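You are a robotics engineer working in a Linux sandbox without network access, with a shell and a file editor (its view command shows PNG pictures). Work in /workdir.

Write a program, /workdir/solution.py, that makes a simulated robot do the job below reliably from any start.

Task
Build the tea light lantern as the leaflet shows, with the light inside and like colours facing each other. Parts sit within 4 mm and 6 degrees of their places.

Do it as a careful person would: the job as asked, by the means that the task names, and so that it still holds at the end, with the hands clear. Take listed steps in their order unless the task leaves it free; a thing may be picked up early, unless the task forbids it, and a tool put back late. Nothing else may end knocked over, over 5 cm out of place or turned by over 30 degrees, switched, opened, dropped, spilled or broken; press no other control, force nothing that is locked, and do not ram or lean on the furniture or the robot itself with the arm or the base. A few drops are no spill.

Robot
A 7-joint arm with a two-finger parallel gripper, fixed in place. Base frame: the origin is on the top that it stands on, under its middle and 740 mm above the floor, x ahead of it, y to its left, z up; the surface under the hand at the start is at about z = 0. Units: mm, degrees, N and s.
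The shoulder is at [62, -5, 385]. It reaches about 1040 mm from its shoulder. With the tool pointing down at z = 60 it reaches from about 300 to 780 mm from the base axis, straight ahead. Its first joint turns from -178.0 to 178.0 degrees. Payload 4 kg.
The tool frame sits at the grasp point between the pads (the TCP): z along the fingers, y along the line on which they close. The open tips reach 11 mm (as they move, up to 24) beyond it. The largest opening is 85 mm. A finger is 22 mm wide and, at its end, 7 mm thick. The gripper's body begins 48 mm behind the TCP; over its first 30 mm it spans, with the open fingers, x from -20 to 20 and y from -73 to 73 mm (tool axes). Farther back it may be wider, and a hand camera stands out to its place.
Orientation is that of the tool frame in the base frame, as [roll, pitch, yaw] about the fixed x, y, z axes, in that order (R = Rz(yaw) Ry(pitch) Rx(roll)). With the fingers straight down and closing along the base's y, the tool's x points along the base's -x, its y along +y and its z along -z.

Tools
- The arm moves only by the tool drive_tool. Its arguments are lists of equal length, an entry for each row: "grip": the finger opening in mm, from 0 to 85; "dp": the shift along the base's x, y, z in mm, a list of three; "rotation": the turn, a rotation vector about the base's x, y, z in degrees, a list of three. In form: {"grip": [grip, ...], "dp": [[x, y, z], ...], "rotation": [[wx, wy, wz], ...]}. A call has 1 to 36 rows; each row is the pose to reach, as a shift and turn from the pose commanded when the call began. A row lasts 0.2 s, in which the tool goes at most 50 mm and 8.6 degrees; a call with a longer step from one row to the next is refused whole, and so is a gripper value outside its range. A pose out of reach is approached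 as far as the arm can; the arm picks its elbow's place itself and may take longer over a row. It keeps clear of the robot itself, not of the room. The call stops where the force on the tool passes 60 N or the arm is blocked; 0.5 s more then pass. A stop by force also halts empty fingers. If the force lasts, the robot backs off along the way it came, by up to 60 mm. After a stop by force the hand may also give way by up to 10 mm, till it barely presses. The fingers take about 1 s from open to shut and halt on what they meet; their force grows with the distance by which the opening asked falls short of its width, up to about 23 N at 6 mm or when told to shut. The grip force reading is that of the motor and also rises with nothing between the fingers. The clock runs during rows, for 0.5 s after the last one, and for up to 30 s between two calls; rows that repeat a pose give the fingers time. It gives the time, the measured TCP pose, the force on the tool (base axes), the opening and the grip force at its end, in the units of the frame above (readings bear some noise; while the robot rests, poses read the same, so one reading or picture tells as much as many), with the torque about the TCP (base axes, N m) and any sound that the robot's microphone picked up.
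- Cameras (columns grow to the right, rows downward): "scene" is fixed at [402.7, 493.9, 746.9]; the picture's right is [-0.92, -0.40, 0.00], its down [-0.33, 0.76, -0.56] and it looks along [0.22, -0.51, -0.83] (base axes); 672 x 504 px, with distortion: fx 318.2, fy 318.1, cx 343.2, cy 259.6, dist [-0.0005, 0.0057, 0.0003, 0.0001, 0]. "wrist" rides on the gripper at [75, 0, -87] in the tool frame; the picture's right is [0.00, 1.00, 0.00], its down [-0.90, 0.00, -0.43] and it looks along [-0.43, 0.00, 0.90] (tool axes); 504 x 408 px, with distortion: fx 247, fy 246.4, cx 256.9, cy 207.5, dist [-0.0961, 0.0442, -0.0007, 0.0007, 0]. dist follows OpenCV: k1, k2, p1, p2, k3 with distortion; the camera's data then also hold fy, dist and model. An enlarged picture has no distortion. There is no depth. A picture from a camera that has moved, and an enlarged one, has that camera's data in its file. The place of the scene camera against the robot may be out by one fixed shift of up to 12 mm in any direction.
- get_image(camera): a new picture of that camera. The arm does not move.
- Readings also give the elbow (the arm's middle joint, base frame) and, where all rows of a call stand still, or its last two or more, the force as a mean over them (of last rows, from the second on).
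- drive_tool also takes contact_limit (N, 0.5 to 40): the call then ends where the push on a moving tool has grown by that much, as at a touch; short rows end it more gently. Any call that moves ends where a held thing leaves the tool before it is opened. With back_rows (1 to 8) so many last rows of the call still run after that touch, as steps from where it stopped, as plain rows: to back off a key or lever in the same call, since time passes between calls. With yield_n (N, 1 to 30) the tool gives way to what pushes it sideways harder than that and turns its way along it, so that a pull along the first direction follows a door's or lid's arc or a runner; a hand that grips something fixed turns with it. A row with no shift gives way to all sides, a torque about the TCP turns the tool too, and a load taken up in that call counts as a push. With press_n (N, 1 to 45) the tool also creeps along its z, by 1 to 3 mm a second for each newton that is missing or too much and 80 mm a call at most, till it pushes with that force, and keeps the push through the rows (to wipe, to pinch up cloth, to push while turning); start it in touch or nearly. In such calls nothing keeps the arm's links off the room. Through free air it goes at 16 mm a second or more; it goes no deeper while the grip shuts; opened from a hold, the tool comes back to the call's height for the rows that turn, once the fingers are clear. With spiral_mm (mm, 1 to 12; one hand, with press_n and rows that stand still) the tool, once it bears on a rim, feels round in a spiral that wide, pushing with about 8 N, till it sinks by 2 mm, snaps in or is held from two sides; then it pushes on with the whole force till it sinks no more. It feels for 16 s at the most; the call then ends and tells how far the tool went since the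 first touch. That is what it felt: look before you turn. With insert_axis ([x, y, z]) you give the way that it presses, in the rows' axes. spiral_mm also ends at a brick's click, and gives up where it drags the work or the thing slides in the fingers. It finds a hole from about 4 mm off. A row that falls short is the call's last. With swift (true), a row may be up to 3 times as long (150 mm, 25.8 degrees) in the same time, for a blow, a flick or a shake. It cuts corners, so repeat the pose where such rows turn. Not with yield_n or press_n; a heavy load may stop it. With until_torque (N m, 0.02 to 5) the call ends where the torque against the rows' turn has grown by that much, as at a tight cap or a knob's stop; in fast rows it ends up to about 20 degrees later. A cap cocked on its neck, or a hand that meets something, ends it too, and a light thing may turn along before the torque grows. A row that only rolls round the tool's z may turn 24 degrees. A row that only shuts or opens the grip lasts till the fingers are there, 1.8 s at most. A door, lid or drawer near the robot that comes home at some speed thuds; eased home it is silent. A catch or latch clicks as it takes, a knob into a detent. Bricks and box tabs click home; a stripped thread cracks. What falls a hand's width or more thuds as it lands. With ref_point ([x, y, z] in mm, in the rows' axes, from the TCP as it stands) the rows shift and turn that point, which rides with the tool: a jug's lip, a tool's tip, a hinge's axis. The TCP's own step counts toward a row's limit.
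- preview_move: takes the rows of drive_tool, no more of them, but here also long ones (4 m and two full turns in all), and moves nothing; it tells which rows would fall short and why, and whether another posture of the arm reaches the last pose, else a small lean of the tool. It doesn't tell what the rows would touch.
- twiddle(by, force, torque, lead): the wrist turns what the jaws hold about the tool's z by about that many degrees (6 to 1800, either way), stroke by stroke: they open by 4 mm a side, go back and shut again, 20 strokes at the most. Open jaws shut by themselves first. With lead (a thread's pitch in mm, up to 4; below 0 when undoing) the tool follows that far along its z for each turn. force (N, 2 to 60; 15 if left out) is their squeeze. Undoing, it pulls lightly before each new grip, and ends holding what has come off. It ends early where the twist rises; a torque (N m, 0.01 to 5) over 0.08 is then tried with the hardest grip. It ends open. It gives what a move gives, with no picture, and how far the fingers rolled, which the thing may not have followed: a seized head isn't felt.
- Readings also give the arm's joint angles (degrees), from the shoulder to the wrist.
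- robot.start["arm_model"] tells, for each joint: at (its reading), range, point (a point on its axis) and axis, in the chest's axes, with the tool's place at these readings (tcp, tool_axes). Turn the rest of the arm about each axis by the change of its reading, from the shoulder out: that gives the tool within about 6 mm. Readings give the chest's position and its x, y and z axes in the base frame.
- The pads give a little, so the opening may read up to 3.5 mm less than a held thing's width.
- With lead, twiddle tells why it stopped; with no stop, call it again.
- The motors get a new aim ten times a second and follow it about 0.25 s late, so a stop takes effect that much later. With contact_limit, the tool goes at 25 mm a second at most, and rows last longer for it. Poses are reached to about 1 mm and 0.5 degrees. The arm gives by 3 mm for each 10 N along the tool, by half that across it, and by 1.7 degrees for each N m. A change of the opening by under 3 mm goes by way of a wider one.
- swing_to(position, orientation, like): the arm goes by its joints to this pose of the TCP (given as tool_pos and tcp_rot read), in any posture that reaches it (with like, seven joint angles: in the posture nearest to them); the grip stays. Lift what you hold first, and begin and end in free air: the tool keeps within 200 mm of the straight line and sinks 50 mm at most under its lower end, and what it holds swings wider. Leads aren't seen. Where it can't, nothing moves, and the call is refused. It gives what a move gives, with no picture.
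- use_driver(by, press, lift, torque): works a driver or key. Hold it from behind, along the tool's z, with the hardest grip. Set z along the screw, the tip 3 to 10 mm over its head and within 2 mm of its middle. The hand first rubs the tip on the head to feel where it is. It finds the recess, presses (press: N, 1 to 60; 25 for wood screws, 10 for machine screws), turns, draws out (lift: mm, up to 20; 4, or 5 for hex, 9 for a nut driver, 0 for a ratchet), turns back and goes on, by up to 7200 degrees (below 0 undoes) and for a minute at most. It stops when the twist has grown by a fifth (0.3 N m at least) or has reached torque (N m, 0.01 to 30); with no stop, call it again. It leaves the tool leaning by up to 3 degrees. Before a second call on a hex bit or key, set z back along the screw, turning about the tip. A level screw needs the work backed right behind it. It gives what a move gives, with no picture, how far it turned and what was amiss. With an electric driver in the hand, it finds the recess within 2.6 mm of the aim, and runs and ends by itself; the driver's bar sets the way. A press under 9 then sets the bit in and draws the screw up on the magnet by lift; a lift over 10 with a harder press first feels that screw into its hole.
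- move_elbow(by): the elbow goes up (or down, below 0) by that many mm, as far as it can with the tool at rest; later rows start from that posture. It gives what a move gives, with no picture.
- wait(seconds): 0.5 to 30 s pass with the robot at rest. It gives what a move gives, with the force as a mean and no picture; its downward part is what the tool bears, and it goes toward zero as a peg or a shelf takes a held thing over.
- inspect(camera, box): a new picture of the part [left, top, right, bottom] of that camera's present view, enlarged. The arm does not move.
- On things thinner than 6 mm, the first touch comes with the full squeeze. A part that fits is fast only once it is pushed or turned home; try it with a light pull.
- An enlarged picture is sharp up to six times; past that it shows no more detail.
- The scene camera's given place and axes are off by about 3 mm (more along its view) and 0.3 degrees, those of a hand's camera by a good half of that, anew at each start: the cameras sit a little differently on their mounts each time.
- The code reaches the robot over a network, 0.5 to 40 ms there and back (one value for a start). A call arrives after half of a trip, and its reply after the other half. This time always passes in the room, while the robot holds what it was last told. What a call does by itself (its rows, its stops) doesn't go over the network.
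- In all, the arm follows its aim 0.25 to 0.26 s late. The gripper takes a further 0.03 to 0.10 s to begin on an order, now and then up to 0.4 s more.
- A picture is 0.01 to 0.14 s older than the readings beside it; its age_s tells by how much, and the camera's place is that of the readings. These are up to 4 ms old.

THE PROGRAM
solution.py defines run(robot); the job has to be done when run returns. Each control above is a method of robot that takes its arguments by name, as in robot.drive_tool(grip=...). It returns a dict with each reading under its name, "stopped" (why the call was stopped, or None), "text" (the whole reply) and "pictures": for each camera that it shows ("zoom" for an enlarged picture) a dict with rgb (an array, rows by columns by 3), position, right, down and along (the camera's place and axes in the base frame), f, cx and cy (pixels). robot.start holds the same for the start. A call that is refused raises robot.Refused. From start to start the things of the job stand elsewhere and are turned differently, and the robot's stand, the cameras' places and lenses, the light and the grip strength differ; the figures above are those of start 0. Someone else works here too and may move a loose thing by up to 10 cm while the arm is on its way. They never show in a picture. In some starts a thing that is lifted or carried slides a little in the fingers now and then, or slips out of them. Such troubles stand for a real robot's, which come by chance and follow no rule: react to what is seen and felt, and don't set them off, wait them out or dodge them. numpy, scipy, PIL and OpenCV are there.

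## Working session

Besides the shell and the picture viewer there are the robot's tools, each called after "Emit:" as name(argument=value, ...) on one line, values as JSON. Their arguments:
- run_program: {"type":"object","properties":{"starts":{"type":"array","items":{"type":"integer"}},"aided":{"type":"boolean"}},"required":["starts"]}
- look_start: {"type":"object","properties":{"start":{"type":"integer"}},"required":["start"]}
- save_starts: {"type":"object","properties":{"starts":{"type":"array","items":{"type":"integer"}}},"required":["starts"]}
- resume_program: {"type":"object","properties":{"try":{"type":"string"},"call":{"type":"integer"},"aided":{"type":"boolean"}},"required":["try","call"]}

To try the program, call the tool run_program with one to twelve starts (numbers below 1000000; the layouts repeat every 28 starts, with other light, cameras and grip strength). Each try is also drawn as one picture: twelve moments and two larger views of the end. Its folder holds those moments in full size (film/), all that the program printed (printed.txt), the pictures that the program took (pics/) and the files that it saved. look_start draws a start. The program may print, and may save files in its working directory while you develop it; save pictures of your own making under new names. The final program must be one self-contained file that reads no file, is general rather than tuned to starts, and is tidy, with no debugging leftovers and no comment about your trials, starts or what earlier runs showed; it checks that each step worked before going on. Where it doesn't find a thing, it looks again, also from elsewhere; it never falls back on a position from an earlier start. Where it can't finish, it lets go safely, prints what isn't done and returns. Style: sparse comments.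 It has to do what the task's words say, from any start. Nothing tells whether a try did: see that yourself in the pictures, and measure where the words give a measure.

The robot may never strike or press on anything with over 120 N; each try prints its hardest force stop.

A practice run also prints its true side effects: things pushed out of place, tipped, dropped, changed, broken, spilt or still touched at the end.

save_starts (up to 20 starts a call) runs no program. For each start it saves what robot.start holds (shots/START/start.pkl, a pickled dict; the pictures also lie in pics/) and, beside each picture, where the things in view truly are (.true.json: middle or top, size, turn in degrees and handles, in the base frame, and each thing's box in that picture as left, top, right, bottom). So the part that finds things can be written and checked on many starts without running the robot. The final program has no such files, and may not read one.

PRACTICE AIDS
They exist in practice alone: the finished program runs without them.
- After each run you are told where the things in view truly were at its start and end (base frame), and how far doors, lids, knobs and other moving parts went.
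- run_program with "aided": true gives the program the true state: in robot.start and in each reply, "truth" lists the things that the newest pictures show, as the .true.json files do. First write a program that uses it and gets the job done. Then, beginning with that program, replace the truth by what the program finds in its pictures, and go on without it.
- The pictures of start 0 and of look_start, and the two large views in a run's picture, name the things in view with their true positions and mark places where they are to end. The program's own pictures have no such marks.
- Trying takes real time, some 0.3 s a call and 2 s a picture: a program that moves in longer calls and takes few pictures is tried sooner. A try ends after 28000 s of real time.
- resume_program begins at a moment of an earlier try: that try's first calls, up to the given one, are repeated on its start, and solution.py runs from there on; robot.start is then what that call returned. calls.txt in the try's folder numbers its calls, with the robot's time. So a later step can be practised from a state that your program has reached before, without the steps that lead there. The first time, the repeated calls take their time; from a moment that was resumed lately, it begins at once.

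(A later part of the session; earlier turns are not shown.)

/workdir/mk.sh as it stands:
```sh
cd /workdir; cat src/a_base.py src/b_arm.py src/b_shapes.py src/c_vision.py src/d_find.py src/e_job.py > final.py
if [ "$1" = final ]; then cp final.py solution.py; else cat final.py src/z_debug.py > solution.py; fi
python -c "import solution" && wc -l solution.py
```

```bash
cd /workdir; cat src/e_job.py
```

```text
# ---------------------------------------------------------------- the job

GROUND = [(-900, 900, -600, 600, -50, 0), (-320, 320, -165, 115, -50, 8)]
RACKS = [(108, 302, 14, 46, 0, 27.5), (-288, -112, -12, 82, 0, 24)]
WALL = (-900, 900, -600, -415, 0, 1500)
LEAFLET = pose((0, -192, 0), 0, (31, 0)), (-330, 330, -60, 0, 0, 315)
PALM = (-20, 10, -45, 45, -90, -52)
PITCHES = range(-45, 46, 5)
HOPS = 1.6 * np.array([(0, 0), (0, 0), (0, 1), (0, -1), (1, 0), (-1, 0), (1, 1), (-1, -1), (1, -1), (-1, 1)])


def flat_grasps(yaws, z):
    """Costs and tool poses, in a part's frame, that take it by two flat faces."""
    return [(0.6 * abs(pitch), pose((0, 0, z), yaw, (0, pitch)) @ FLIP) for yaw in yaws for pitch in PITCHES]


def round_grasps(width, *levels):
    """Grasps of a short cylinder, with the lower corner of the finger tips at one of the levels."""
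    return [(0.6 * abs(pitch) + 6 * (z - levels[0]),
             pose((0, 0, z), yaw, (0, pitch)) @ FLIP @ pose((-np.clip(0.35 * pitch, -7, 7), 0, -finger_reach(width))))
            for yaw in range(0, 360, 15) for pitch in PITCHES for z in levels]


@dataclass
class Kind:
    width: float  # between the fingers
    opening: float
    grasps: list
    turns: tuple  # yaws at which it fits its seat
    entry: float  # how far it goes into its seat
    slack: float  # how far it may slide in the fingers
    loose: tuple  # uncertainty of its pose when it stands
    held: tuple  # and when it is held
    marks: np.ndarray = None


LIGHT_KIND = Kind(38, 60, round_grasps(38, 5, 9), tuple(range(0, 360, 45)), 6, 4,
                  (3, 3, 3, 7, 7, 0.01), (2, 0.4, 3, 1, 5, 0.01), LIGHT_MARKS)
POST_KIND = Kind(18, 40, flat_grasps((0, 90, 180, 270), 79), (0,), 17, 10,
                 (1.5, 1.5, 1, 1, 1, 1.5), (1, 0.4, 12, 0.4, 2, 0.5))
PANEL_KIND = Kind(5, 25, flat_grasps((0, 180), 79), (0, 180), 100, 10,
                  (2, 1.5, 1, 1.5, 0.5, 1), (1.5, 0.4, 14, 0.4, 2.5, 0.4))
ROOF_KIND = Kind(20, 45, round_grasps(20, 33), (0, 90, 180, 270), 8, 5,
                 (3, 3, 1, 1, 1, 3), (2, 0.5, 3, 1, 4, 4), ROOF_MARKS)


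@dataclass(eq=False)
class Part:
    name: str
    kind: Kind
    shape: Shape
    T: np.ndarray = None
    seat: np.ndarray = None  # on the plinth
    done: bool = False

    def corners(self, margin, below=0):
        box = np.array(self.shape.bounds) + (-margin, margin, -margin, margin, -margin - below, margin)
        return box_points([box], 500)

    def middle(self):
        return 0, 0, sum(self.shape.bounds[4:]) / 2


def grip_frame(T):
    """At the TCP, with y along the closing line and x level."""
    x = unit(np.cross(T[:3, 1], (0, 0, 1)))
    F = T.copy()
    F[:3, 0], F[:3, 2] = x, np.cross(x, T[:3, 1])
    return F


class Job:
    def __init__(self, robot):
        self.robot, self.arm = robot, Arm(robot)
        self.eye = View(robot.start["pictures"]["wrist"])
        self.camera = inv(self.arm.T) @ self.eye.given
        self.mount = np.zeros(6)
        self.kit = self.plinth = None
        self.parts = []
        self.held = self.in_hand = self.origin = None

    # -------------------------------------------- the room

    def neighbours(self, part):
        return [other for other in self.parts if other is not part and other.T is not None]

    def solids(self, but=None):
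        if self.kit is None:
            return STAND
        return (STAND + [(self.kit, box) for box in RACKS + [WALL]] + [(self.kit @ LEAFLET[0], LEAFLET[1])]
                + [(self.plinth, PLINTH.bounds)] + [(part.T, part.shape.bounds) for part in self.neighbours(but)])

    def cover(self, but=None):
        """What may hide a part's edges."""
        return ([(self.kit, box) for box in RACKS] + [(self.plinth, box) for box in PLINTH.boxes]
                + [(part.T, box) for part in self.neighbours(but) for box in part.shape.boxes])

    def go(self, T):
        """Takes the hand, and what it holds, over everything to a pose."""
        arm, points = self.arm, hand_points(max(self.arm.opening, self.arm.gap))
        if self.held:
            box = np.array(self.held.shape.bounds) - (0, 0, 0, 0, 12, 0)
            points = np.vstack([points, apply(self.in_hand, box_points([box], 15))])
        for margin in (12, 8, 4):
            route = find_route(arm.coords(), to_coords(T), points, self.solids(self.held), margin)
            if route is None:
                continue
            if arm.travel(route) or self.held and not self.holding():
                return
            arm.slide((0, 0, 40))
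        raise Failure("the hand found no way")

    def hover(self, spot, distance, yaw):
        """Points the hand at a spot from above, as nearly at this yaw as is easy."""
        radial, points, solids = bearing(pose(spot) @ FLIP), hand_points(self.arm.opening), self.solids()
        options = []
        for tilt, turn in itertools.product(range(-45, 46, 15), range(-180, 180, 45)):
            T = pose(spot, radial, (0, tilt)) @ pose((0, 0, distance), yaw + turn - radial) @ FLIP
            options.append((strain(T) + abs(tilt) + 20 * abs(np.sin(np.radians(turn))) + abs(turn) / 40, T))
        for cost, T in sorted(options, key=lambda option: option[0]):
            if cost < np.inf and clearance(apply(T, points), solids) > 25:
                self.go(T)
                return True
        return False

    # -------------------------------------------- looking

    def view(self, points=None):
        """A picture of the hand's camera, enlarged round some points."""
        arm, size = self.arm, self.eye.size
        if points is None:
            picture = self.robot.get_image(camera="wrist")["pictures"]["wrist"]
        else:
            uv = self.eye.project(points, arm.T @ self.camera)
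            half = size / 2 * np.clip((np.ptp(uv, axis=0) / size).max(), 1 / 6, 1)
            middle = np.clip((uv.min(0) + uv.max(0)) / 2, half, size - half)
            box = np.r_[middle - half, middle + half].tolist()
            picture = self.robot.inspect(camera="wrist", box=box)["pictures"]["zoom"]
        return View(picture, self.mount, [(arm.T, box) for box in finger_boxes(arm.gap) + [PALM]])

    def scene(self):
        return View(self.robot.get_image(camera="scene")["pictures"]["scene"])

    def plinth_view(self):
        return self.view(apply(self.plinth, np.c_[oblong(68), [PLINTH_TOP] * 4]))

    def see(self, part, guess, widen=1):
        """Measures a standing part near a guess; False if it isn't there."""
        view = self.view(apply(guess, part.corners(10 * widen)))
        T, found = locate([view], part.shape, guess, widen * np.array(part.kind.loose), others=self.cover(part))
        if found < 0.6:
            return False
        part.T = pose(T[:3, 3], heading(T)) if part.kind is LIGHT_KIND and lean(T) < 5 else T
        return True

    def see_plinth(self):
        """The plinth has some play in its holder."""
        others = [(part.T, box) for part in self.neighbours(None) for box in part.shape.boxes]
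        T, found = locate([self.plinth_view()], PLINTH, self.plinth, (0.7, 0.7, 0.1, 0.02, 0.02, 0.5), None, others, 1)
        if found > 0.5:
            self.plinth = T

    def find_kit(self):
        arm = self.arm
        start = arm.coords()
        high = np.r_[start[:2], 380, start[3:]]
        for twist in (100, 0, -100):
            side = np.sign(start[3] - bearing(arm.T))
            arm.travel([arm.coords(), np.r_[high[:3], arm.coords()[3:]], np.r_[high[:3], bearing(arm.T) + side * twist, 0, 0]])
            for look in (self.scene, self.view):
                for score, guess in scan(look(), KIT_MARKS, (300, 0), 650, 5, range(0, 360, 5), 2):
                    self.kit = self.plinth = guess
                    if score > 1.7 and self.hover(guess[:3, 3], 350, heading(guess) + 90) and self.confirm_kit():
                        return
        self.kit = self.plinth = None
        raise Failure("the plinth was not found")

    def confirm_kit(self):
        self.plinth = scan(self.view(), KIT_MARKS, self.kit[:3, 3], 45, 3, range(0, 360, 3), 1)[0][1]
        self.plinth, found = locate([self.plinth_view()], PLINTH, self.plinth, (4, 4, 2, 0.1, 0.1, 2.5))
        self.kit = self.plinth = pose(self.plinth[:3, 3] * (1, 1, 0), heading(self.plinth))
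        return found > 0.6

    def calibrate(self):
        """Finds the plinth and the camera's mount together, from pictures taken all round."""
        views = [self.plinth_view()]
        centre = pose(self.kit[:3, 3], bearing(self.kit @ FLIP))
        for x, y, z, turn, tilt in ((100, 0, 230, 90, 0), (-130, 0, 230, 90, 0), (0, 0, 130, 90, 0),
                                    (-60, 0, 190, 30, -15), (60, 0, 190, -30, 15), (0, 0, 130, -90, 0)):
            T = centre @ pose((x, y, z), turn, (0, tilt)) @ FLIP
            if strain(T) < np.inf:
                self.go(T)
                views.append(self.plinth_view())
        sigma = np.array([5, 5, 0.15, 0.1, 0.1, 2, 2, 2, 2, 0.3, 0.3, 0.3])
        d, _, found = refine(views, PLINTH, self.kit, self.kit, sigma, np.zeros(12),
                             reaches=(5, 4, 3, 2, 1, 0.5, 0.3, 0.3))
        if found < 0.7:
            raise Failure("the plinth could not be measured")
        T = self.kit @ nudge(d[:6])
        self.kit = self.plinth = pose(T[:3, 3], heading(T))
        self.mount = d[6:]

    def read_panels(self, panels):
        """Tells the red panels from the blue ones by their top edges."""
        tops = np.array([apply(part.T, [(x, 0, 99) for x in range(-30, 31, 5)]) for part in panels])
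        for turn in (90, 0, 45):
            self.hover(tops.mean((0, 1)), 200, heading(self.kit) + turn)
            view = self.view(np.vstack([apply(part.T, part.corners(5)) for part in panels]))
            found = sample(view.tones, view.project(tops)).mean(1)
            redness = found[:, RED] - found[:, BLUE]
            if sum(redness > 0.25) == sum(redness < -0.25) == 2:
                for part, red in zip(panels, redness > 0):
                    part.name, part.shape = ("red panel", PANELS[RED]) if red else ("blue panel", PANELS[BLUE])
                return
        raise Failure("two red and two blue panels were not found")

    def lookouts(self, part):
        """Places to look at for a part, the likeliest first."""
        if part.T is not None:
            yield part.T[:3, 3] * (1, 1, 0), 260
        yield self.kit[:3, 3], 350
        for guess in self.guesses(part, self.scene(), self.kit[:3, 3], 2):
            yield guess[:3, 3], 260
        for spot in ((280, 0, 0), (-280, 0, 0), (0, 220, 0), (0, -60, 0)):
            yield apply(self.kit, spot), 300

    def guesses(self, part, view, spot, count):
        if part.kind.marks is None:
            return [part.T]
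        view.screens += self.solids(part)
        yaws, z = ([0], 4) if part.kind is LIGHT_KIND else (range(0, 90, 4), 8)
        return [raised(T, z) for _, T in scan(view, part.kind.marks, spot, 500, 3, yaws, count)]

    def search(self, part):
        for count, (spot, distance) in enumerate(self.lookouts(part)):
            if self.hover(spot, distance, heading(self.kit) + 90):
                if any(self.see(part, guess, 1.5) for guess in self.guesses(part, self.view(), spot, 3)):
                    return
        raise Failure(f"the {part.name} was not found")

    # -------------------------------------------- handling

    def options(self, part, seat):
        """Grasps and goals in reach, the easiest first."""
        kind, found = part.kind, []
        goals = [self.plinth @ seat @ pose(yaw=turn) for turn in kind.turns]
        for cost, grasp in kind.grasps:
            cost += strain(part.T @ grasp) + strain(raised(part.T @ grasp, 85))
            if cost < np.inf:
                found += [(cost + strain(goal @ grasp) + strain(raised(goal @ grasp, kind.entry + 40)), grasp, goal)
                          for goal in goals]
        return sorted(found, key=lambda option: option[0])

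    def plan(self, part):
        """The cost, grasp and goal that leave the arm most at ease and the hand most room."""
        kind, solids = part.kind, self.solids(part)
        points, tips = hand_points(kind.opening), box_points(finger_boxes(kind.width), 17)
        ground = [(self.kit, box) for box in GROUND]
        best = np.inf, None, None
        for cost, grasp, goal in self.options(part, part.seat):
            if cost >= best[0]:
                break
            G = part.T @ grasp
            room = clearance(apply(G, points), solids), clearance(apply(goal @ grasp, points[points[:, 2] < 0]), solids)
            cost += sum(0.3 * max(0, 12 - r) ** 2 + 40 * max(0, 2 - r) for r in room)
            cost += 40 * max(0, 1.5 - clearance(apply(G, np.vstack([points, tips])), ground))
            if cost < best[0]:
                best = cost, grasp, goal
        return best

    def assign(self, parts, seats):
        if len(parts) > 1:
            costs = np.array([[min([np.inf] + [option[0] for option in self.options(part, seat)]) for seat in seats]
                              for part in parts])
            order = min(itertools.permutations(range(len(seats))), key=lambda order: np.trace(costs[:, order]))
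            seats = [seats[k] for k in order]
        for part, seat in zip(parts, seats):
            part.seat = seat

    def approach(self, part):
        """Brings the open fingers round a part; returns its grasp and goal."""
        arm = self.arm
        for _ in range(8):
            _, grasp, goal = self.plan(part)
            if grasp is None:
                raise Failure(f"the {part.name} is out of reach")
            arm.opening, planned = part.kind.opening, part.T
            self.go(raised(planned @ grasp, 85))
            arm.lift_elbow()
            if not self.see(part, planned):
                self.search(part)
                continue
            if max(apart(planned, part.T)) > 8:
                continue
            down = (arm.servo(part.T @ pose((0, 0, 50)) @ grasp, 0.6, contact_limit=5)
                    and arm.slide(-48 * part.T[:3, 2], 5, contact_limit=5))
            if (down and self.see(part, part.T) and apart(arm.T, part.T @ grasp)[0] < 7
                    and arm.servo(part.T @ grasp, 0.7, contact_limit=5)):
                return grasp, goal
            arm.slide(60 * planned[:3, 2])
        raise Failure(f"the fingers did not get round the {part.name}")

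    def holding(self):
        return self.arm.opening + 2.5 < self.arm.gap < self.held.kind.width + 3

    def gauge(self):
        """Measures how the part sits in the fingers; False if it has gone."""
        arm, part = self.arm, self.held
        guess = arm.T @ self.in_hand
        if not self.holding():
            return False
        view = self.view(apply(guess, part.corners(8, 2 * part.kind.slack)))
        T, found = locate([view], part.shape, guess, part.kind.held, grip_frame(arm.T), self.cover(part))
        if found > 0.6:
            self.in_hand = inv(arm.T) @ T
        return True

    def take(self, part, grasp):
        """Grips and lifts a part; False if it did not come up well held."""
        arm = self.arm
        arm.grip(max(part.kind.width - 8, 0))
        off = inv(part.T @ grasp) @ arm.T
        gripped = inv(grasp @ nudge(np.r_[off[:3, 3], rotvec(off)] * (1, 0, 1, 0, 1, 0)))
        self.held, self.in_hand, self.origin = part, gripped, part.T
        if self.holding():
            arm.slide((0, 0, 45), 10)
        return self.gauge() and apart(self.in_hand, gripped, part.middle())[0] < part.kind.slack

    def lower(self, goal, entry):
        """Feels the held part home, lifting and shifting it when it lands on a rim."""
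        arm = self.arm

        def left():
            return (arm.T @ self.in_hand)[2, 3] - goal[2, 3]

        for hop in HOPS:
            above = raised(goal @ pose(np.r_[hop, 0]), entry + 4)
            if arm.servo(above @ inv(self.in_hand), 0.35, self.in_hand[:3, 3], contact_limit=5):
                if arm.slide((0, 0, -min(left() + 2, 12)), 1.5, contact_limit=4) and entry > 8:
                    arm.slide((0, 0, -left() - 2), 5, contact_limit=7)
            for force in (7, 10, 14, None):
                if not self.gauge():
                    return False
                if left() < 2.5:
                    return True
                if force is None or left() > entry - 2 and force > 7:
                    break
                arm.slide((0, 0, -left() - 2), 2 if left() < 20 else 4, contact_limit=force)
            arm.slide((0, 0, entry + 5 - left()), 8)
            if not self.gauge():
                return False
        return False

    def carry(self, goal, entry):
        """Takes the held part to a place and seats it there."""
        if apart(self.arm.T @ self.in_hand, goal)[0] > 70 or goal is not self.origin:
            self.go(raised(goal, entry + 28) @ inv(self.in_hand))
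        return self.gauge() and self.lower(goal, entry)

    def release(self):
        arm, part = self.arm, self.held
        part.T = arm.T @ self.in_hand if self.holding() else self.origin
        self.held = None
        arm.grip(part.kind.width + 16)
        arm.slide((0, 0, 80))

    def put_back(self):
        """Returns the held part to where it was taken from."""
        if self.holding():
            depth = 0 if self.held.kind.marks is not None else 17
            if not self.carry(self.origin, depth) and self.holding():
                self.arm.slide((0, 0, -60), 3, contact_limit=4)
        self.release()

    def seated(self, part, goal):
        self.see_plinth()
        goal = min((self.plinth @ part.seat @ pose(yaw=turn) for turn in part.kind.turns),
                   key=lambda T: apart(T, goal)[1])
        if not self.see(part, goal):
            self.search(part)
        off = apply(part.T, part.middle()) - apply(goal, part.middle())
        return norm(off[:2]) < 3 and off[2] < 5.5 and apart(part.T, goal)[1] < 3.5

    def fit(self, part):
        for _ in range(6):
            grasp, goal = self.approach(part)
            if self.take(part, grasp) and self.carry(goal, part.kind.entry):
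                self.release()
                if self.seated(part, goal):
                    part.T, part.done = goal, True
                    return
            else:
                self.put_back()
        raise Failure(f"the {part.name} would not go in")

    def build(self):
        self.find_kit()
        posts = [Part("post", POST_KIND, POST, self.kit @ pose((*slot, 28))) for slot in POST_SLOTS]
        panels = [Part("panel", PANEL_KIND, PANELS[RED], self.kit @ pose((*slot, 8), 90)) for slot in PANEL_SLOTS]
        light, roof = Part("tea light", LIGHT_KIND, LIGHT), Part("roof", ROOF_KIND, ROOF)
        self.parts = [light, *posts, *panels, roof]
        rough = self.kit
        self.calibrate()
        for part in posts + panels:
            part.T = self.kit @ inv(rough) @ part.T
        self.read_panels(panels)
        self.search(roof)
        self.search(light)

        def seats(x, y, *turns):
            return [pose(yaw=turn) @ pose((x, y, PLINTH_TOP)) for turn in turns]

        stages = [([light], seats(0, 0, 0)),
                  (posts, seats(-SPACING, -SPACING, 0, 90, 180, 270)),
                  ([part for part in panels if part.shape is PANELS[RED]], seats(0, -SPACING, 0, 180)),
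                  ([part for part in panels if part.shape is PANELS[BLUE]], seats(0, -SPACING, 90, 270)),
                  ([roof], [pose((0, 0, PLINTH_TOP + 100 - ROOF_KIND.entry))])]
        for parts, places in stages:
            self.assign(parts, places)
            while len(parts) > 1:
                parts = sorted(parts, key=lambda part: -self.plan(part)[0])
                self.fit(parts.pop())
            self.fit(parts[0])

    def leave(self):
        """Sets down what is still held and takes the hand clear."""
        if self.held:
            try:
                self.put_back()
            except Failure:
                self.arm.slide((0, 0, -400), 5, contact_limit=4)
                self.release()
        self.arm.slide((0, 0, max(0, 280 - self.arm.T[2, 3])))


def run(robot):
    job = Job(robot)
    try:
        job.build()
        print("The lantern is built.")
    except (Failure, robot.Refused) as problem:
        missing = ", ".join(part.name for part in job.parts if not part.done) or "all parts"
        print(f"Stopped: {problem}. Not in place: {missing}.")
    job.leave()
```

```bash
cd /workdir; cat src/b_shapes.py src/c_vision.py src/d_find.py src/z_debug.py
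```

```text
# ---------------------------------------------------------------- the parts

WHITE, GOLD, RED, BLUE, DARK, HIDDEN = range(6)


def edge(a, b, one, two, tone, count=None):
    """Samples along an edge: point, direction, the normals of its two faces, tone and weight."""
    count = count or int(np.clip(norm(b - a) / 4, 3, 10))
    points = a + (b - a) * ((np.arange(count) + 1) / (count + 1))[:, None]
    weight = 0.3 if count == 1 else 1.5 / count ** 0.7
    return np.c_[points, np.tile(np.r_[unit(b - a), one, two, tone, weight], (count, 1))]


def sides(outline):
    ahead = np.roll(outline, -1, 0)
    return ahead, unit(np.c_[(ahead - outline)[:, ::-1] * (1, -1), np.zeros(len(outline))])


def rim(outline, z, tone, up=1):
    """The level edges of an outline, which runs anticlockwise round a body, clockwise round a hole."""
    count = 1 if len(outline) > 20 else None
    return np.vstack([edge(np.r_[a, z], np.r_[b, z], (0, 0, up), n, tone, count)
                      for a, b, n in zip(outline, *sides(outline))])


def prism(outline, z0, z1, tone):
    normals = sides(outline)[1]
    rails = [edge(np.r_[a, z0], np.r_[a, z1], m, n, tone)
             for a, m, n in zip(outline, np.roll(normals, 1, 0), normals) if np.cross(m, n)[2] > 0]
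    return np.vstack(rails + [rim(outline, z0, tone, -1), rim(outline, z1, tone)])


def lathe(radii, heights, count, tone, weight):
    """Samples of a smooth round surface; they have no direction."""
    z = np.linspace(heights[0], heights[-1], 2 * count + 1)[1::2]
    ring, rows = circle(1), []
    for r, slope, level in zip(*(CubicSpline(heights, radii)(z, order) for order in (0, 1)), z):
        n = unit(np.c_[ring, np.full(48, -slope)])
        rows.append(np.c_[ring * r, np.full(48, level), 0 * n, n, n, np.tile([tone, weight], (48, 1))])
    return np.vstack(rows)


def circle(radius, count=48):
    angles = np.arange(count) * 2 * np.pi / count
    return radius * np.c_[np.cos(angles), np.sin(angles)]


def oblong(a, b=None):
    return np.array([[1, -1], [1, 1], [-1, 1], [-1, -1]]) * np.array([a, b or a], float)


def block(a, z0, z1):
    return -a, a, -a, a, z0, z1


class Shape:
    """Edge samples, the box that holds the part and boxes within it that hide its own edges."""

    def __init__(self, bounds, boxes, *rows):
        self.bounds, self.boxes, self.rows = bounds, boxes, np.vstack(rows)


PLINTH_TOP, SPACING = 32, 42
GROOVED = np.array([(-9, -9), (9, -9), (9, -3.1), (4.5, -3.1), (4.5, 3.1), (9, 3.1), (9, 9), (3.1, 9),
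                    (3.1, 4.5), (-3.1, 4.5), (-3.1, 9), (-9, 9)])
STEPS = [(58 - 12 * k, 8.6 + 5 * k, 13.6 + 5 * k, (WHITE, GOLD)[k % 2]) for k in range(4)]

PLINTH = Shape(block(67, 0, 38), [block(57.5, 8, 31.8)], rim(oblong(58), 32, WHITE),
               rim(circle(25), 38, GOLD), rim(circle(19.8)[::-1], 38, GOLD),
               *[rim(oblong(6.25)[::-1] + c, 32, WHITE) for c in oblong(SPACING)])
LIGHT = Shape(block(19, 0, 38), [block(13, 0, 18), block(2.2, 18, 32)],
              rim(circle(19), 2.2, WHITE, -1), rim(circle(19), 18, WHITE), lathe((19, 19), (4, 16), 2, WHITE, 0.2),
              lathe((2.5, 3.9, 4.1, 3.4, 2.45, 1.3, 0.5), (20, 23, 26, 30, 33, 36, 38), 16, GOLD, 0.1))
POST = Shape(block(9, -17, 100), [(-9, 4.5, -9, 4.5, 0, 100), (3.1, 9, 3.1, 9, 0, 100), (-9, 9, -9, -3.1, 0, 100),
                                  (-9, -3.1, -9, 9, 0, 100), block(6, -14, 0)],
             prism(GROOVED, 0, 100, GOLD), rim(oblong(6), -14, GOLD, -1))
PANELS = {tone: Shape((-37, 37, -2.5, 2.5, 0, 99), [(-36.5, 36.5, -2.5, 2.5, 5, 99)],
                      prism(oblong(36.5, 2.5), 5, 99, tone)) for tone in (RED, BLUE)}
for panel in PANELS.values():
    panel.rows[abs(panel.rows[:, 4]) > 0.5, 13] *= 2.5  # seen edge-on, only the short edges place it
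ROOF = Shape(block(58, 0, 50), [block(*s[:3]) for s in STEPS] + [block(10, 28, 48)],
             *[rim(oblong(a), z, tone) for a, _, z, tone in STEPS])


# ---------------------------------------------------------------- seeing

TRUST = np.array([0.4, 0.4, 0.8, 0.7])


def ramp(x, zero, one):
    return np.clip((x - zero) / (one - zero), 0, 1)


def tones(rgb):
    """How white, gold, red, blue and dark each pixel is, from 0 to 1."""
    r, g, b = cv2.split(rgb + 5)
    warm, ruddy = (r - b) / (r + b), (r - g) / (r + g)
    white = ramp(np.log(b), 3.3, 5.4) * ramp(abs(warm - 0.03), 0.3, 0.08)
    gold = ramp(warm, 0.15, 0.55) * ramp(ruddy, 0.45, 0.3)
    dark = ramp(np.log(r), 5.2, 4.0) * ramp(abs(warm), 0.3, 0.12)
    return np.dstack([white, gold, ramp(ruddy, 0.18, 0.45), ramp(-warm, 0.06, 0.3), dark])


def sample(image, uv):
    flat = uv.reshape(len(uv), -1, 2).astype(np.float32)
    found = cv2.remap(image, flat, None, cv2.INTER_LINEAR, borderMode=cv2.BORDER_REPLICATE)
    return found.reshape(uv.shape[:-1] + image.shape[2:])


def blocked(eye, points, solids):
    """Which points lie behind one of the solids."""
    hidden = np.zeros(len(points), bool)
    for T, b in solids:
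        origin = (eye - T[:3, 3]) @ T[:3, :3]
        ray = (points - eye) @ T[:3, :3] + 1e-9
        lo, hi = (np.array(b[::2]) - origin) / ray, (np.array(b[1::2]) - origin) / ray
        enter, leave = np.minimum(lo, hi).max(1), np.maximum(lo, hi).min(1)
        hidden |= (enter < leave) & (enter < 1) & (leave > 0)
    return hidden


class View:
    """A picture, its camera (corrected by `mount`) and the solids that may hide things in it."""

    def __init__(self, picture, mount=np.zeros(6), screens=()):
        self.lens, self.screens = picture, list(screens)
        self.given = pose(picture["position"])
        self.given[:3, :3] = rigid(np.array([picture[k] for k in ("right", "down", "along")]).T)
        self.T = self.given @ nudge(mount)
        self.rgb = cv2.GaussianBlur(picture["rgb"].astype(np.float32), (0, 0), 0.7)
        self.tones = tones(self.rgb)
        self.size = np.array(self.rgb.shape[1::-1])

    def project(self, P, T=None):
        T, lens = self.T if T is None else T, self.lens
        Q = (P - T[:3, 3]) @ T[:3, :3]
        x, y = np.moveaxis(Q[..., :2] / np.maximum(Q[..., 2:], 1), -1, 0)
        if lens.get("dist") is not None:
            k1, k2, p1, p2, k3 = lens["dist"]
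            r = np.minimum(x * x + y * y, 3)
            s = 1 + r * (k1 + r * (k2 + r * k3))
            x, y = x * s + 2 * p1 * x * y + p2 * (r + 2 * x * x), y * s + 2 * p2 * x * y + p1 * (r + 2 * y * y)
        return np.stack([lens["cx"] + lens["f"] * x, lens["cy"] + lens.get("fy", lens["f"]) * y], -1)

    def inside(self, uv, border=3):
        return ((uv > border) & (uv < self.size - 1 - border)).all(-1)

    def scale(self, P):
        """Pixels per millimetre at a point."""
        return self.lens["f"] / max((P - self.T[:3, 3]) @ self.T[:3, 2], 20)

    def shows(self, P):
        return self.inside(self.project(P)) & ~blocked(self.T[:3, 3], P, self.screens)

    def edges(self, shape, T, others=()):
        """The shape's samples that can be seen at a pose: rows, outward steps and which are outline."""
        eye = apply(inv(T), self.T[:3, 3])
        P, along, one, two = (shape.rows[:, k:k + 3] for k in (0, 3, 6, 9))
        sight = unit(eye - P)
        a, b = (one * sight).sum(1), (two * sight).sum(1)
        smooth = ~along.any(1)
        along = np.where(smooth[:, None], np.cross(one, sight), along)
        across = unit(np.cross(along, sight))
        across *= np.sign((across * (one + two)).sum(1, keepdims=True))
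        seen = np.where(smooth, abs(a) < 0.08, np.maximum(a, b) > 0.04) & (abs((along * sight).sum(1)) < 0.999)
        seen &= ~blocked(eye, P + 0.6 * sight + 0.3 * (one + two), [(np.eye(4), box) for box in shape.boxes])
        seen &= self.shows(apply(T, P)) & ~blocked(self.T[:3, 3], apply(T, P + sight), others)
        outline = smooth | (np.minimum(a, b) < 0.04)
        return shape.rows[seen], across[seen], outline[seen]

    def profiles(self, P, outward, tone, outline, offsets):
        """Evidence for an edge at pixel offsets across each sample, and the plain gradient there."""
        uv = self.project(P)
        normal = unit(self.project(P + 0.1 * outward) - uv)
        at = uv[:, None] + offsets[:, None] * normal[:, None]
        side = normal[:, None, ::-1] * (1.2, -1.2)
        near, far = (sum(sample(self.rgb, at + k * normal[:, None] + j * side) for j in (-1, 0, 1)) / 3
                     for k in (-0.8, 0.8))
        gradient = norm(far - near, axis=-1)
        strength = gradient / (gradient + 5 + 0.03 * (near + far).sum(-1))
        inner, outer = (sample(self.tones, at + k * normal[:, None])[np.arange(len(P)), :, tone] for k in (-2.5, 2.5))
        trust = TRUST[tone][:, None]
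        agreement = np.where(outline[:, None], 1 - trust + trust * np.clip(3 * (inner - outer), -1, 1), 0.7).clip(0.05)
        return uv, normal, strength * agreement, gradient


def rough_scores(view, shape, guess, poses, others):
    """How well the colours inside and outside a shape's outline agree with each pose."""
    rows, outward, outline = view.edges(shape, guess, others)
    rows, outward = rows[outline], outward[outline]
    if len(rows) < 6:
        return np.zeros(len(poses))
    scores = 0
    for depth in (0.9, 2.2):
        for sign in (1, -1):
            P = (rows[:, :3] - sign * depth * outward) @ poses[:, :3, :3].transpose(0, 2, 1) + poses[:, None, :3, 3]
            found = sample(view.tones, view.project(P))[:, np.arange(len(rows)), rows[:, 12].astype(int)]
            scores = scores + sign * found @ rows[:, 13]
    return scores / rows[:, 13].sum()


def refine(views, shape, guess, pivot, sigma, d, others=(), reaches=(2.5, 1.5, 0.8, 0.4, 0.3)):
    """Moves a shape's edges onto those of the pictures, from the change d of `guess` about `pivot`.

    With twelve values in sigma and d, the last six change the camera's mount.
    Returns the change, the mean evidence along the edges and the share of the outline found.
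    """
    def placed(d):
        return pivot @ nudge(d[:6]) @ inv(pivot) @ guess

    def camera(view, d):
        return view.given @ nudge(d[6:]) if len(d) > 6 else view.T

    def misses(d, matches):
        T = placed(d)
        return np.concatenate([((view.project(apply(T, P), camera(view, d)) - uv) * normal).sum(1) / noise
                               for view, P, uv, normal, noise in matches])

    for reach in reaches + (0,):
        T, matches, weights, marks = placed(d), [], [], []
        for view in views:
            view.T = camera(view, d)
            rows, outward, outline = view.edges(shape, T, others)
            if not len(rows):
                continue
            P = apply(T, rows[:, :3])
            scale = view.scale(P.mean(0))
            span = max(reach * scale, 2) + 1
            offsets = np.linspace(-span, span, 2 * int(min(2 * span, 24)) + 1)
            uv, normal, evidence, gradient = view.profiles(
                P, outward @ T[:3, :3].T, rows[:, 12].astype(int), outline, offsets)
            before, here, after = gradient[:, :-2], gradient[:, 1:-1], gradient[:, 2:]
            merit = evidence[:, 1:-1] * (1 - 0.4 * (offsets[1:-1] / span) ** 2) * (here >= np.maximum(before, after))
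            pick = np.arange(len(P)), merit.argmax(1)
            vertex = (before - after)[pick] / np.minimum(2 * (before - 2 * here + after)[pick], -1e-6)
            offset = offsets[1:-1][pick[1]] + np.clip(vertex, -1, 1) * (offsets[1] - offsets[0])
            noise = 0.35 + 0.08 * scale
            matches.append((view, rows[:, :3], uv + offset[:, None] * normal, normal, noise))
            weights.append(rows[:, 13] * ramp(merit[pick], 0.08, 0.45))
            marks.append(np.c_[merit[pick] / (1 + (offset / noise / 2.5) ** 4), rows[:, 13], outline])
        if not matches:
            return d, 0, 0
        if not reach:
            merit, weight, outline = np.vstack(marks).T
            found = weight * outline @ ramp(merit, 0.1, 0.25) / max(weight @ outline, 2)
            return d, weight @ merit / max(weight.sum(), 2), found
        r = misses(d, matches)
        J = np.stack([(misses(d + 0.01 * e, matches) - r) / 0.01 for e in np.eye(len(d))], 1)
        step = np.zeros(len(d))
        for width in max(1, 3 * reach) * np.array([3, 2, 1, 1, 1]):
            w = np.concatenate(weights) / (1 + ((r + J @ step) / width) ** 2) ** 2
            step = -np.linalg.solve(J.T * w @ J + np.diag(sigma ** -2.0), J.T * w @ r + d / sigma ** 2)
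        d = d + step


def locate(views, shape, guess, sigma, pivot=None, others=(), tries=5):
    """The pose near `guess` that fits the pictures best, and the share of its outline that is there."""
    pivot, sigma = guess if pivot is None else pivot, np.array(sigma, float)
    dice = np.random.default_rng(0)
    draws = dice.normal(size=(3000, 6)) * dice.uniform(0.1, 1.3, (3000, 1))
    poses = pivot @ nudge(draws * sigma) @ inv(pivot) @ guess
    scores = sum(rough_scores(view, shape, guess, poses, others) for view in views) / len(views)
    scores -= 0.01 * (draws ** 2).sum(1)
    corners = np.c_[box_points([shape.bounds], 500), np.ones(8)].T
    starts = [np.zeros(6)]
    for _ in range(tries - 1):
        best = scores.argmax()
        starts.append(draws[best] * sigma)
        scores[norm((poses - poses[best]) @ corners, axis=1).max(1) < 3] = -9
    fits = [refine(views, shape, guess, pivot, sigma, d, others) for d in starts]
    d, _, found = max(fits, key=lambda fit: fit[1] - 0.002 * norm(fit[0] / sigma) ** 2)
    return pivot @ nudge(d) @ inv(pivot) @ guess, found



def marks(points, z, tone, weight):
    return [(x, y, z, tone, weight / len(points)) for x, y in points]


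def square_ring(half):
    return np.vstack([oblong(half), circle(half, 4)])


POST_SLOTS = [(125 + 53 * k, 30) for k in range(4)]
PANEL_SLOTS = [(-125 - 50 * k, 35) for k in range(4)]
KIT_MARKS = np.array(
    marks(np.vstack([circle(35, 8), circle(49, 4), circle(7, 4)]), 32, WHITE, 1)
    + marks(circle(22, 8), 32, GOLD, 0.4) + marks(square_ring(82), 8, DARK, 0.7)
    + marks([(u, v) for u in range(-100, 301, 50) for v in (-140, -90)], 8, DARK, 0.7)
    + marks([(u, v) for u in range(-200, 201, 100) for v in (-180, 135)], 8, DARK, -0.4)
    + marks(POST_SLOTS, 80, GOLD, 0.3) + marks(PANEL_SLOTS, 80, DARK, -0.2))
LIGHT_MARKS = np.array(marks(circle(12, 12), 22, WHITE, 1) + marks(circle(30, 12), 22, WHITE, -1)
                       + marks(circle(30, 12), 22, HIDDEN, -0.6) + marks([(0, 0)], 32, GOLD, 0.25))
ROOF_MARKS = np.array([row for a, _, z, tone in STEPS for row in
                       marks(square_ring(a - 6), z, tone, 0.4) + marks(square_ring(a - 6), z, WHITE + GOLD - tone, -0.2)])


def scan(view, pattern, centre, half, step, yaws, count):
    """The likeliest level poses round `centre` for a pattern of marks (x, y, z, tone, weight)."""
    n, pad = int(2 * half / step) + 1, int(norm(pattern[:, :2], axis=1).max() / step) + 1
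    axis = (np.arange(n + 2 * pad) - pad) * step - half
    x, y = np.meshgrid(centre[0] + axis, centre[1] + axis)
    maps = {}
    for z in set(pattern[:, 2]):
        P = np.dstack([x, y, np.full(x.shape, z)])
        seen = view.shows(P.reshape(-1, 3)).reshape(*x.shape, 1)
        layers = np.dstack([sample(view.tones, view.project(P)) * seen, ~seen])
        maps[z] = cv2.split(cv2.GaussianBlur(layers, (0, 0), 0.7))
    scores = np.zeros((len(yaws), n, n), np.float32)
    for score, yaw in zip(scores, yaws):
        cells = np.round(apply(pose(yaw=yaw), pattern[:, :3]) / step).astype(int) + pad
        for (i, j, _), (z, tone, weight) in zip(cells, pattern[:, 2:].tolist()):
            score += weight * maps[z][int(tone)][j:j + n, i:i + n]
    best, turn, found = scores.max(0), scores.argmax(0), []
    x, y = x[pad:-pad, pad:-pad], y[pad:-pad, pad:-pad]
    for _ in range(count):
        at = np.unravel_index(best.argmax(), best.shape)
        found.append((float(best[at]), pose((x[at], y[at], 0), yaws[turn[at]])))
        best[np.hypot(x - x[at], y - y[at]) < 30] = -9
    return found


import pickle, sys, time as _time
np.set_printoptions(precision=2, suppress=True, linewidth=220)
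REC = []; LAST = {}
_print = print; _LOG = []
def print(*a): _LOG.append(' '.join(map(str, a)))
def _things(o):
    t = o.get('truth')
    return t['things'] if isinstance(t, dict) else t
class _Spy:
    def __init__(s, r): s._r = r; s.start = r.start; s.Refused = r.Refused
    def __getattr__(s, n):
        f = getattr(s._r, n)
        def g(**k):
            o = f(**k)
            if n in ('inspect', 'get_image'): LAST['truth'] = _things(o)
            if 'time' in o: LAST['time'] = o['time']
            return o
        return g
_drive = Arm.drive
def _d(s, poses, **k):
    r = _drive(s, poses, **k); o = s.reply
    print('    %.1f' % o['time'], sys._getframe(1).f_code.co_name, s.aim[:3, 3], 'err', s.T[:3, 3] - s.aim[:3, 3], 'F', o.get('mean force', o['contact_force']), 'g', o['finger_gap'], k.get('contact_limit', ''), np.round(o['joint angles']).astype(int), 'el', np.round(o['elbow']).astype(int), ('STOP ' + o['stopped'][:60]) if o['stopped'] else '' if r else 'SHORT', [l for l in o['text'].split('\n') if l[:5] in ('heard', 'out o')] or '')
    return r
Arm.drive = _d
_locate = locate
def locate(views, shape, guess, sigma, pivot=None, others=(), tries=5):
    T, q = _locate(views, shape, guess, sigma, pivot, others, tries)
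    name = {id(PLINTH): 'plinth', id(LIGHT): 'tea light', id(POST): 'post', id(ROOF): 'roof', id(PANELS[RED]): 'red', id(PANELS[BLUE]): 'blue'}[id(shape)]
    mid = (0, 0, 23 if name == 'plinth' else sum(shape.bounds[4:]) / 2); c = apply(T, mid)
    L = [t for t in LAST.get('truth') or [] if name in t['name']]
    t = min(L, key=lambda t: norm(t['centre'] - c)) if L else None
    tag = sys._getframe(1).f_code.co_name + '<' + sys._getframe(2).f_code.co_name
    print('  @%d' % len(REC), LAST.get('time'), name, tag, 'q %.2f' % q, c, 'yaw %.1f tilt %.1f' % (heading(T), lean(T)), 'moved', c - apply(guess, mid), *(('ERR', c - t['centre'], t['yaw'], t['tilt']) if t else ()))
    REC.append(dict(tag=name + ' ' + tag, pic=views[0].lens, screens=views[0].screens, mount=JOB.mount, name=name, guess=guess, sigma=sigma, pivot=pivot, others=others, T=T, q=q, truth=t))
    return T, q
def _wrap(name):
    f = getattr(Job, name)
    def g(s, *a, **k):
        print('#', name, *[x.name for x in a if isinstance(x, Part)], LAST.get('time'))
        r = f(s, *a, **k)
        if isinstance(r, (bool, np.bool_)) and not r: print('# FALSE', name + '/' + (s.held.name if s.held else ''))
        if name == 'approach': print('# grasp', to_coords(a[0].T @ r[0]), to_coords(r[1] @ r[0]))
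        if name == 'calibrate': print('# kit', s.kit[:3, 3], heading(s.kit), s.mount)
        return r
    setattr(Job, name, g)
for _n in 'find_kit confirm_kit calibrate read_panels search approach take carry lower put_back seated fit leave'.split(): _wrap(_n)
_init = Job.__init__
def _i(s, robot):
    global JOB
    JOB = s; _init(s, robot)
Job.__init__ = _i
_run = run
def run(robot):
    try: _run(_Spy(robot))
    finally:
        for r in REC: r['pic'] = dict(r['pic'], rgb=cv2.imencode('.png', r['pic']['rgb'])[1])
        pickle.dump(REC, open('rec.pkl', 'wb')); open('log.txt', 'w').write('\n'.join(_LOG) + '\n')
        _print(*[l for l in _LOG if l[:3] in ('The', 'Sto')], 'FALSE:', *[l[8:] for l in _LOG if l[:7] == '# FALSE'])
```

```bash
cd /workdir; sh mk.sh; ls runs; nproc; free -g
```

```text
1143 solution.py
002_start1
004_start1
005_start1
006_start1
007_start4
008_start0
008_start15
008_start17
008_start27
008_start8
008_start9
009_start1
009_start9
010_start1
010_start27
010_start8
010_start9
011_start9
012_start0
012_start1
012_start8
012_start9
2
               total        used        free      shared  buff/cache   available
Mem:               3           0           3           0           0           3
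Swap:              0           0           0
```

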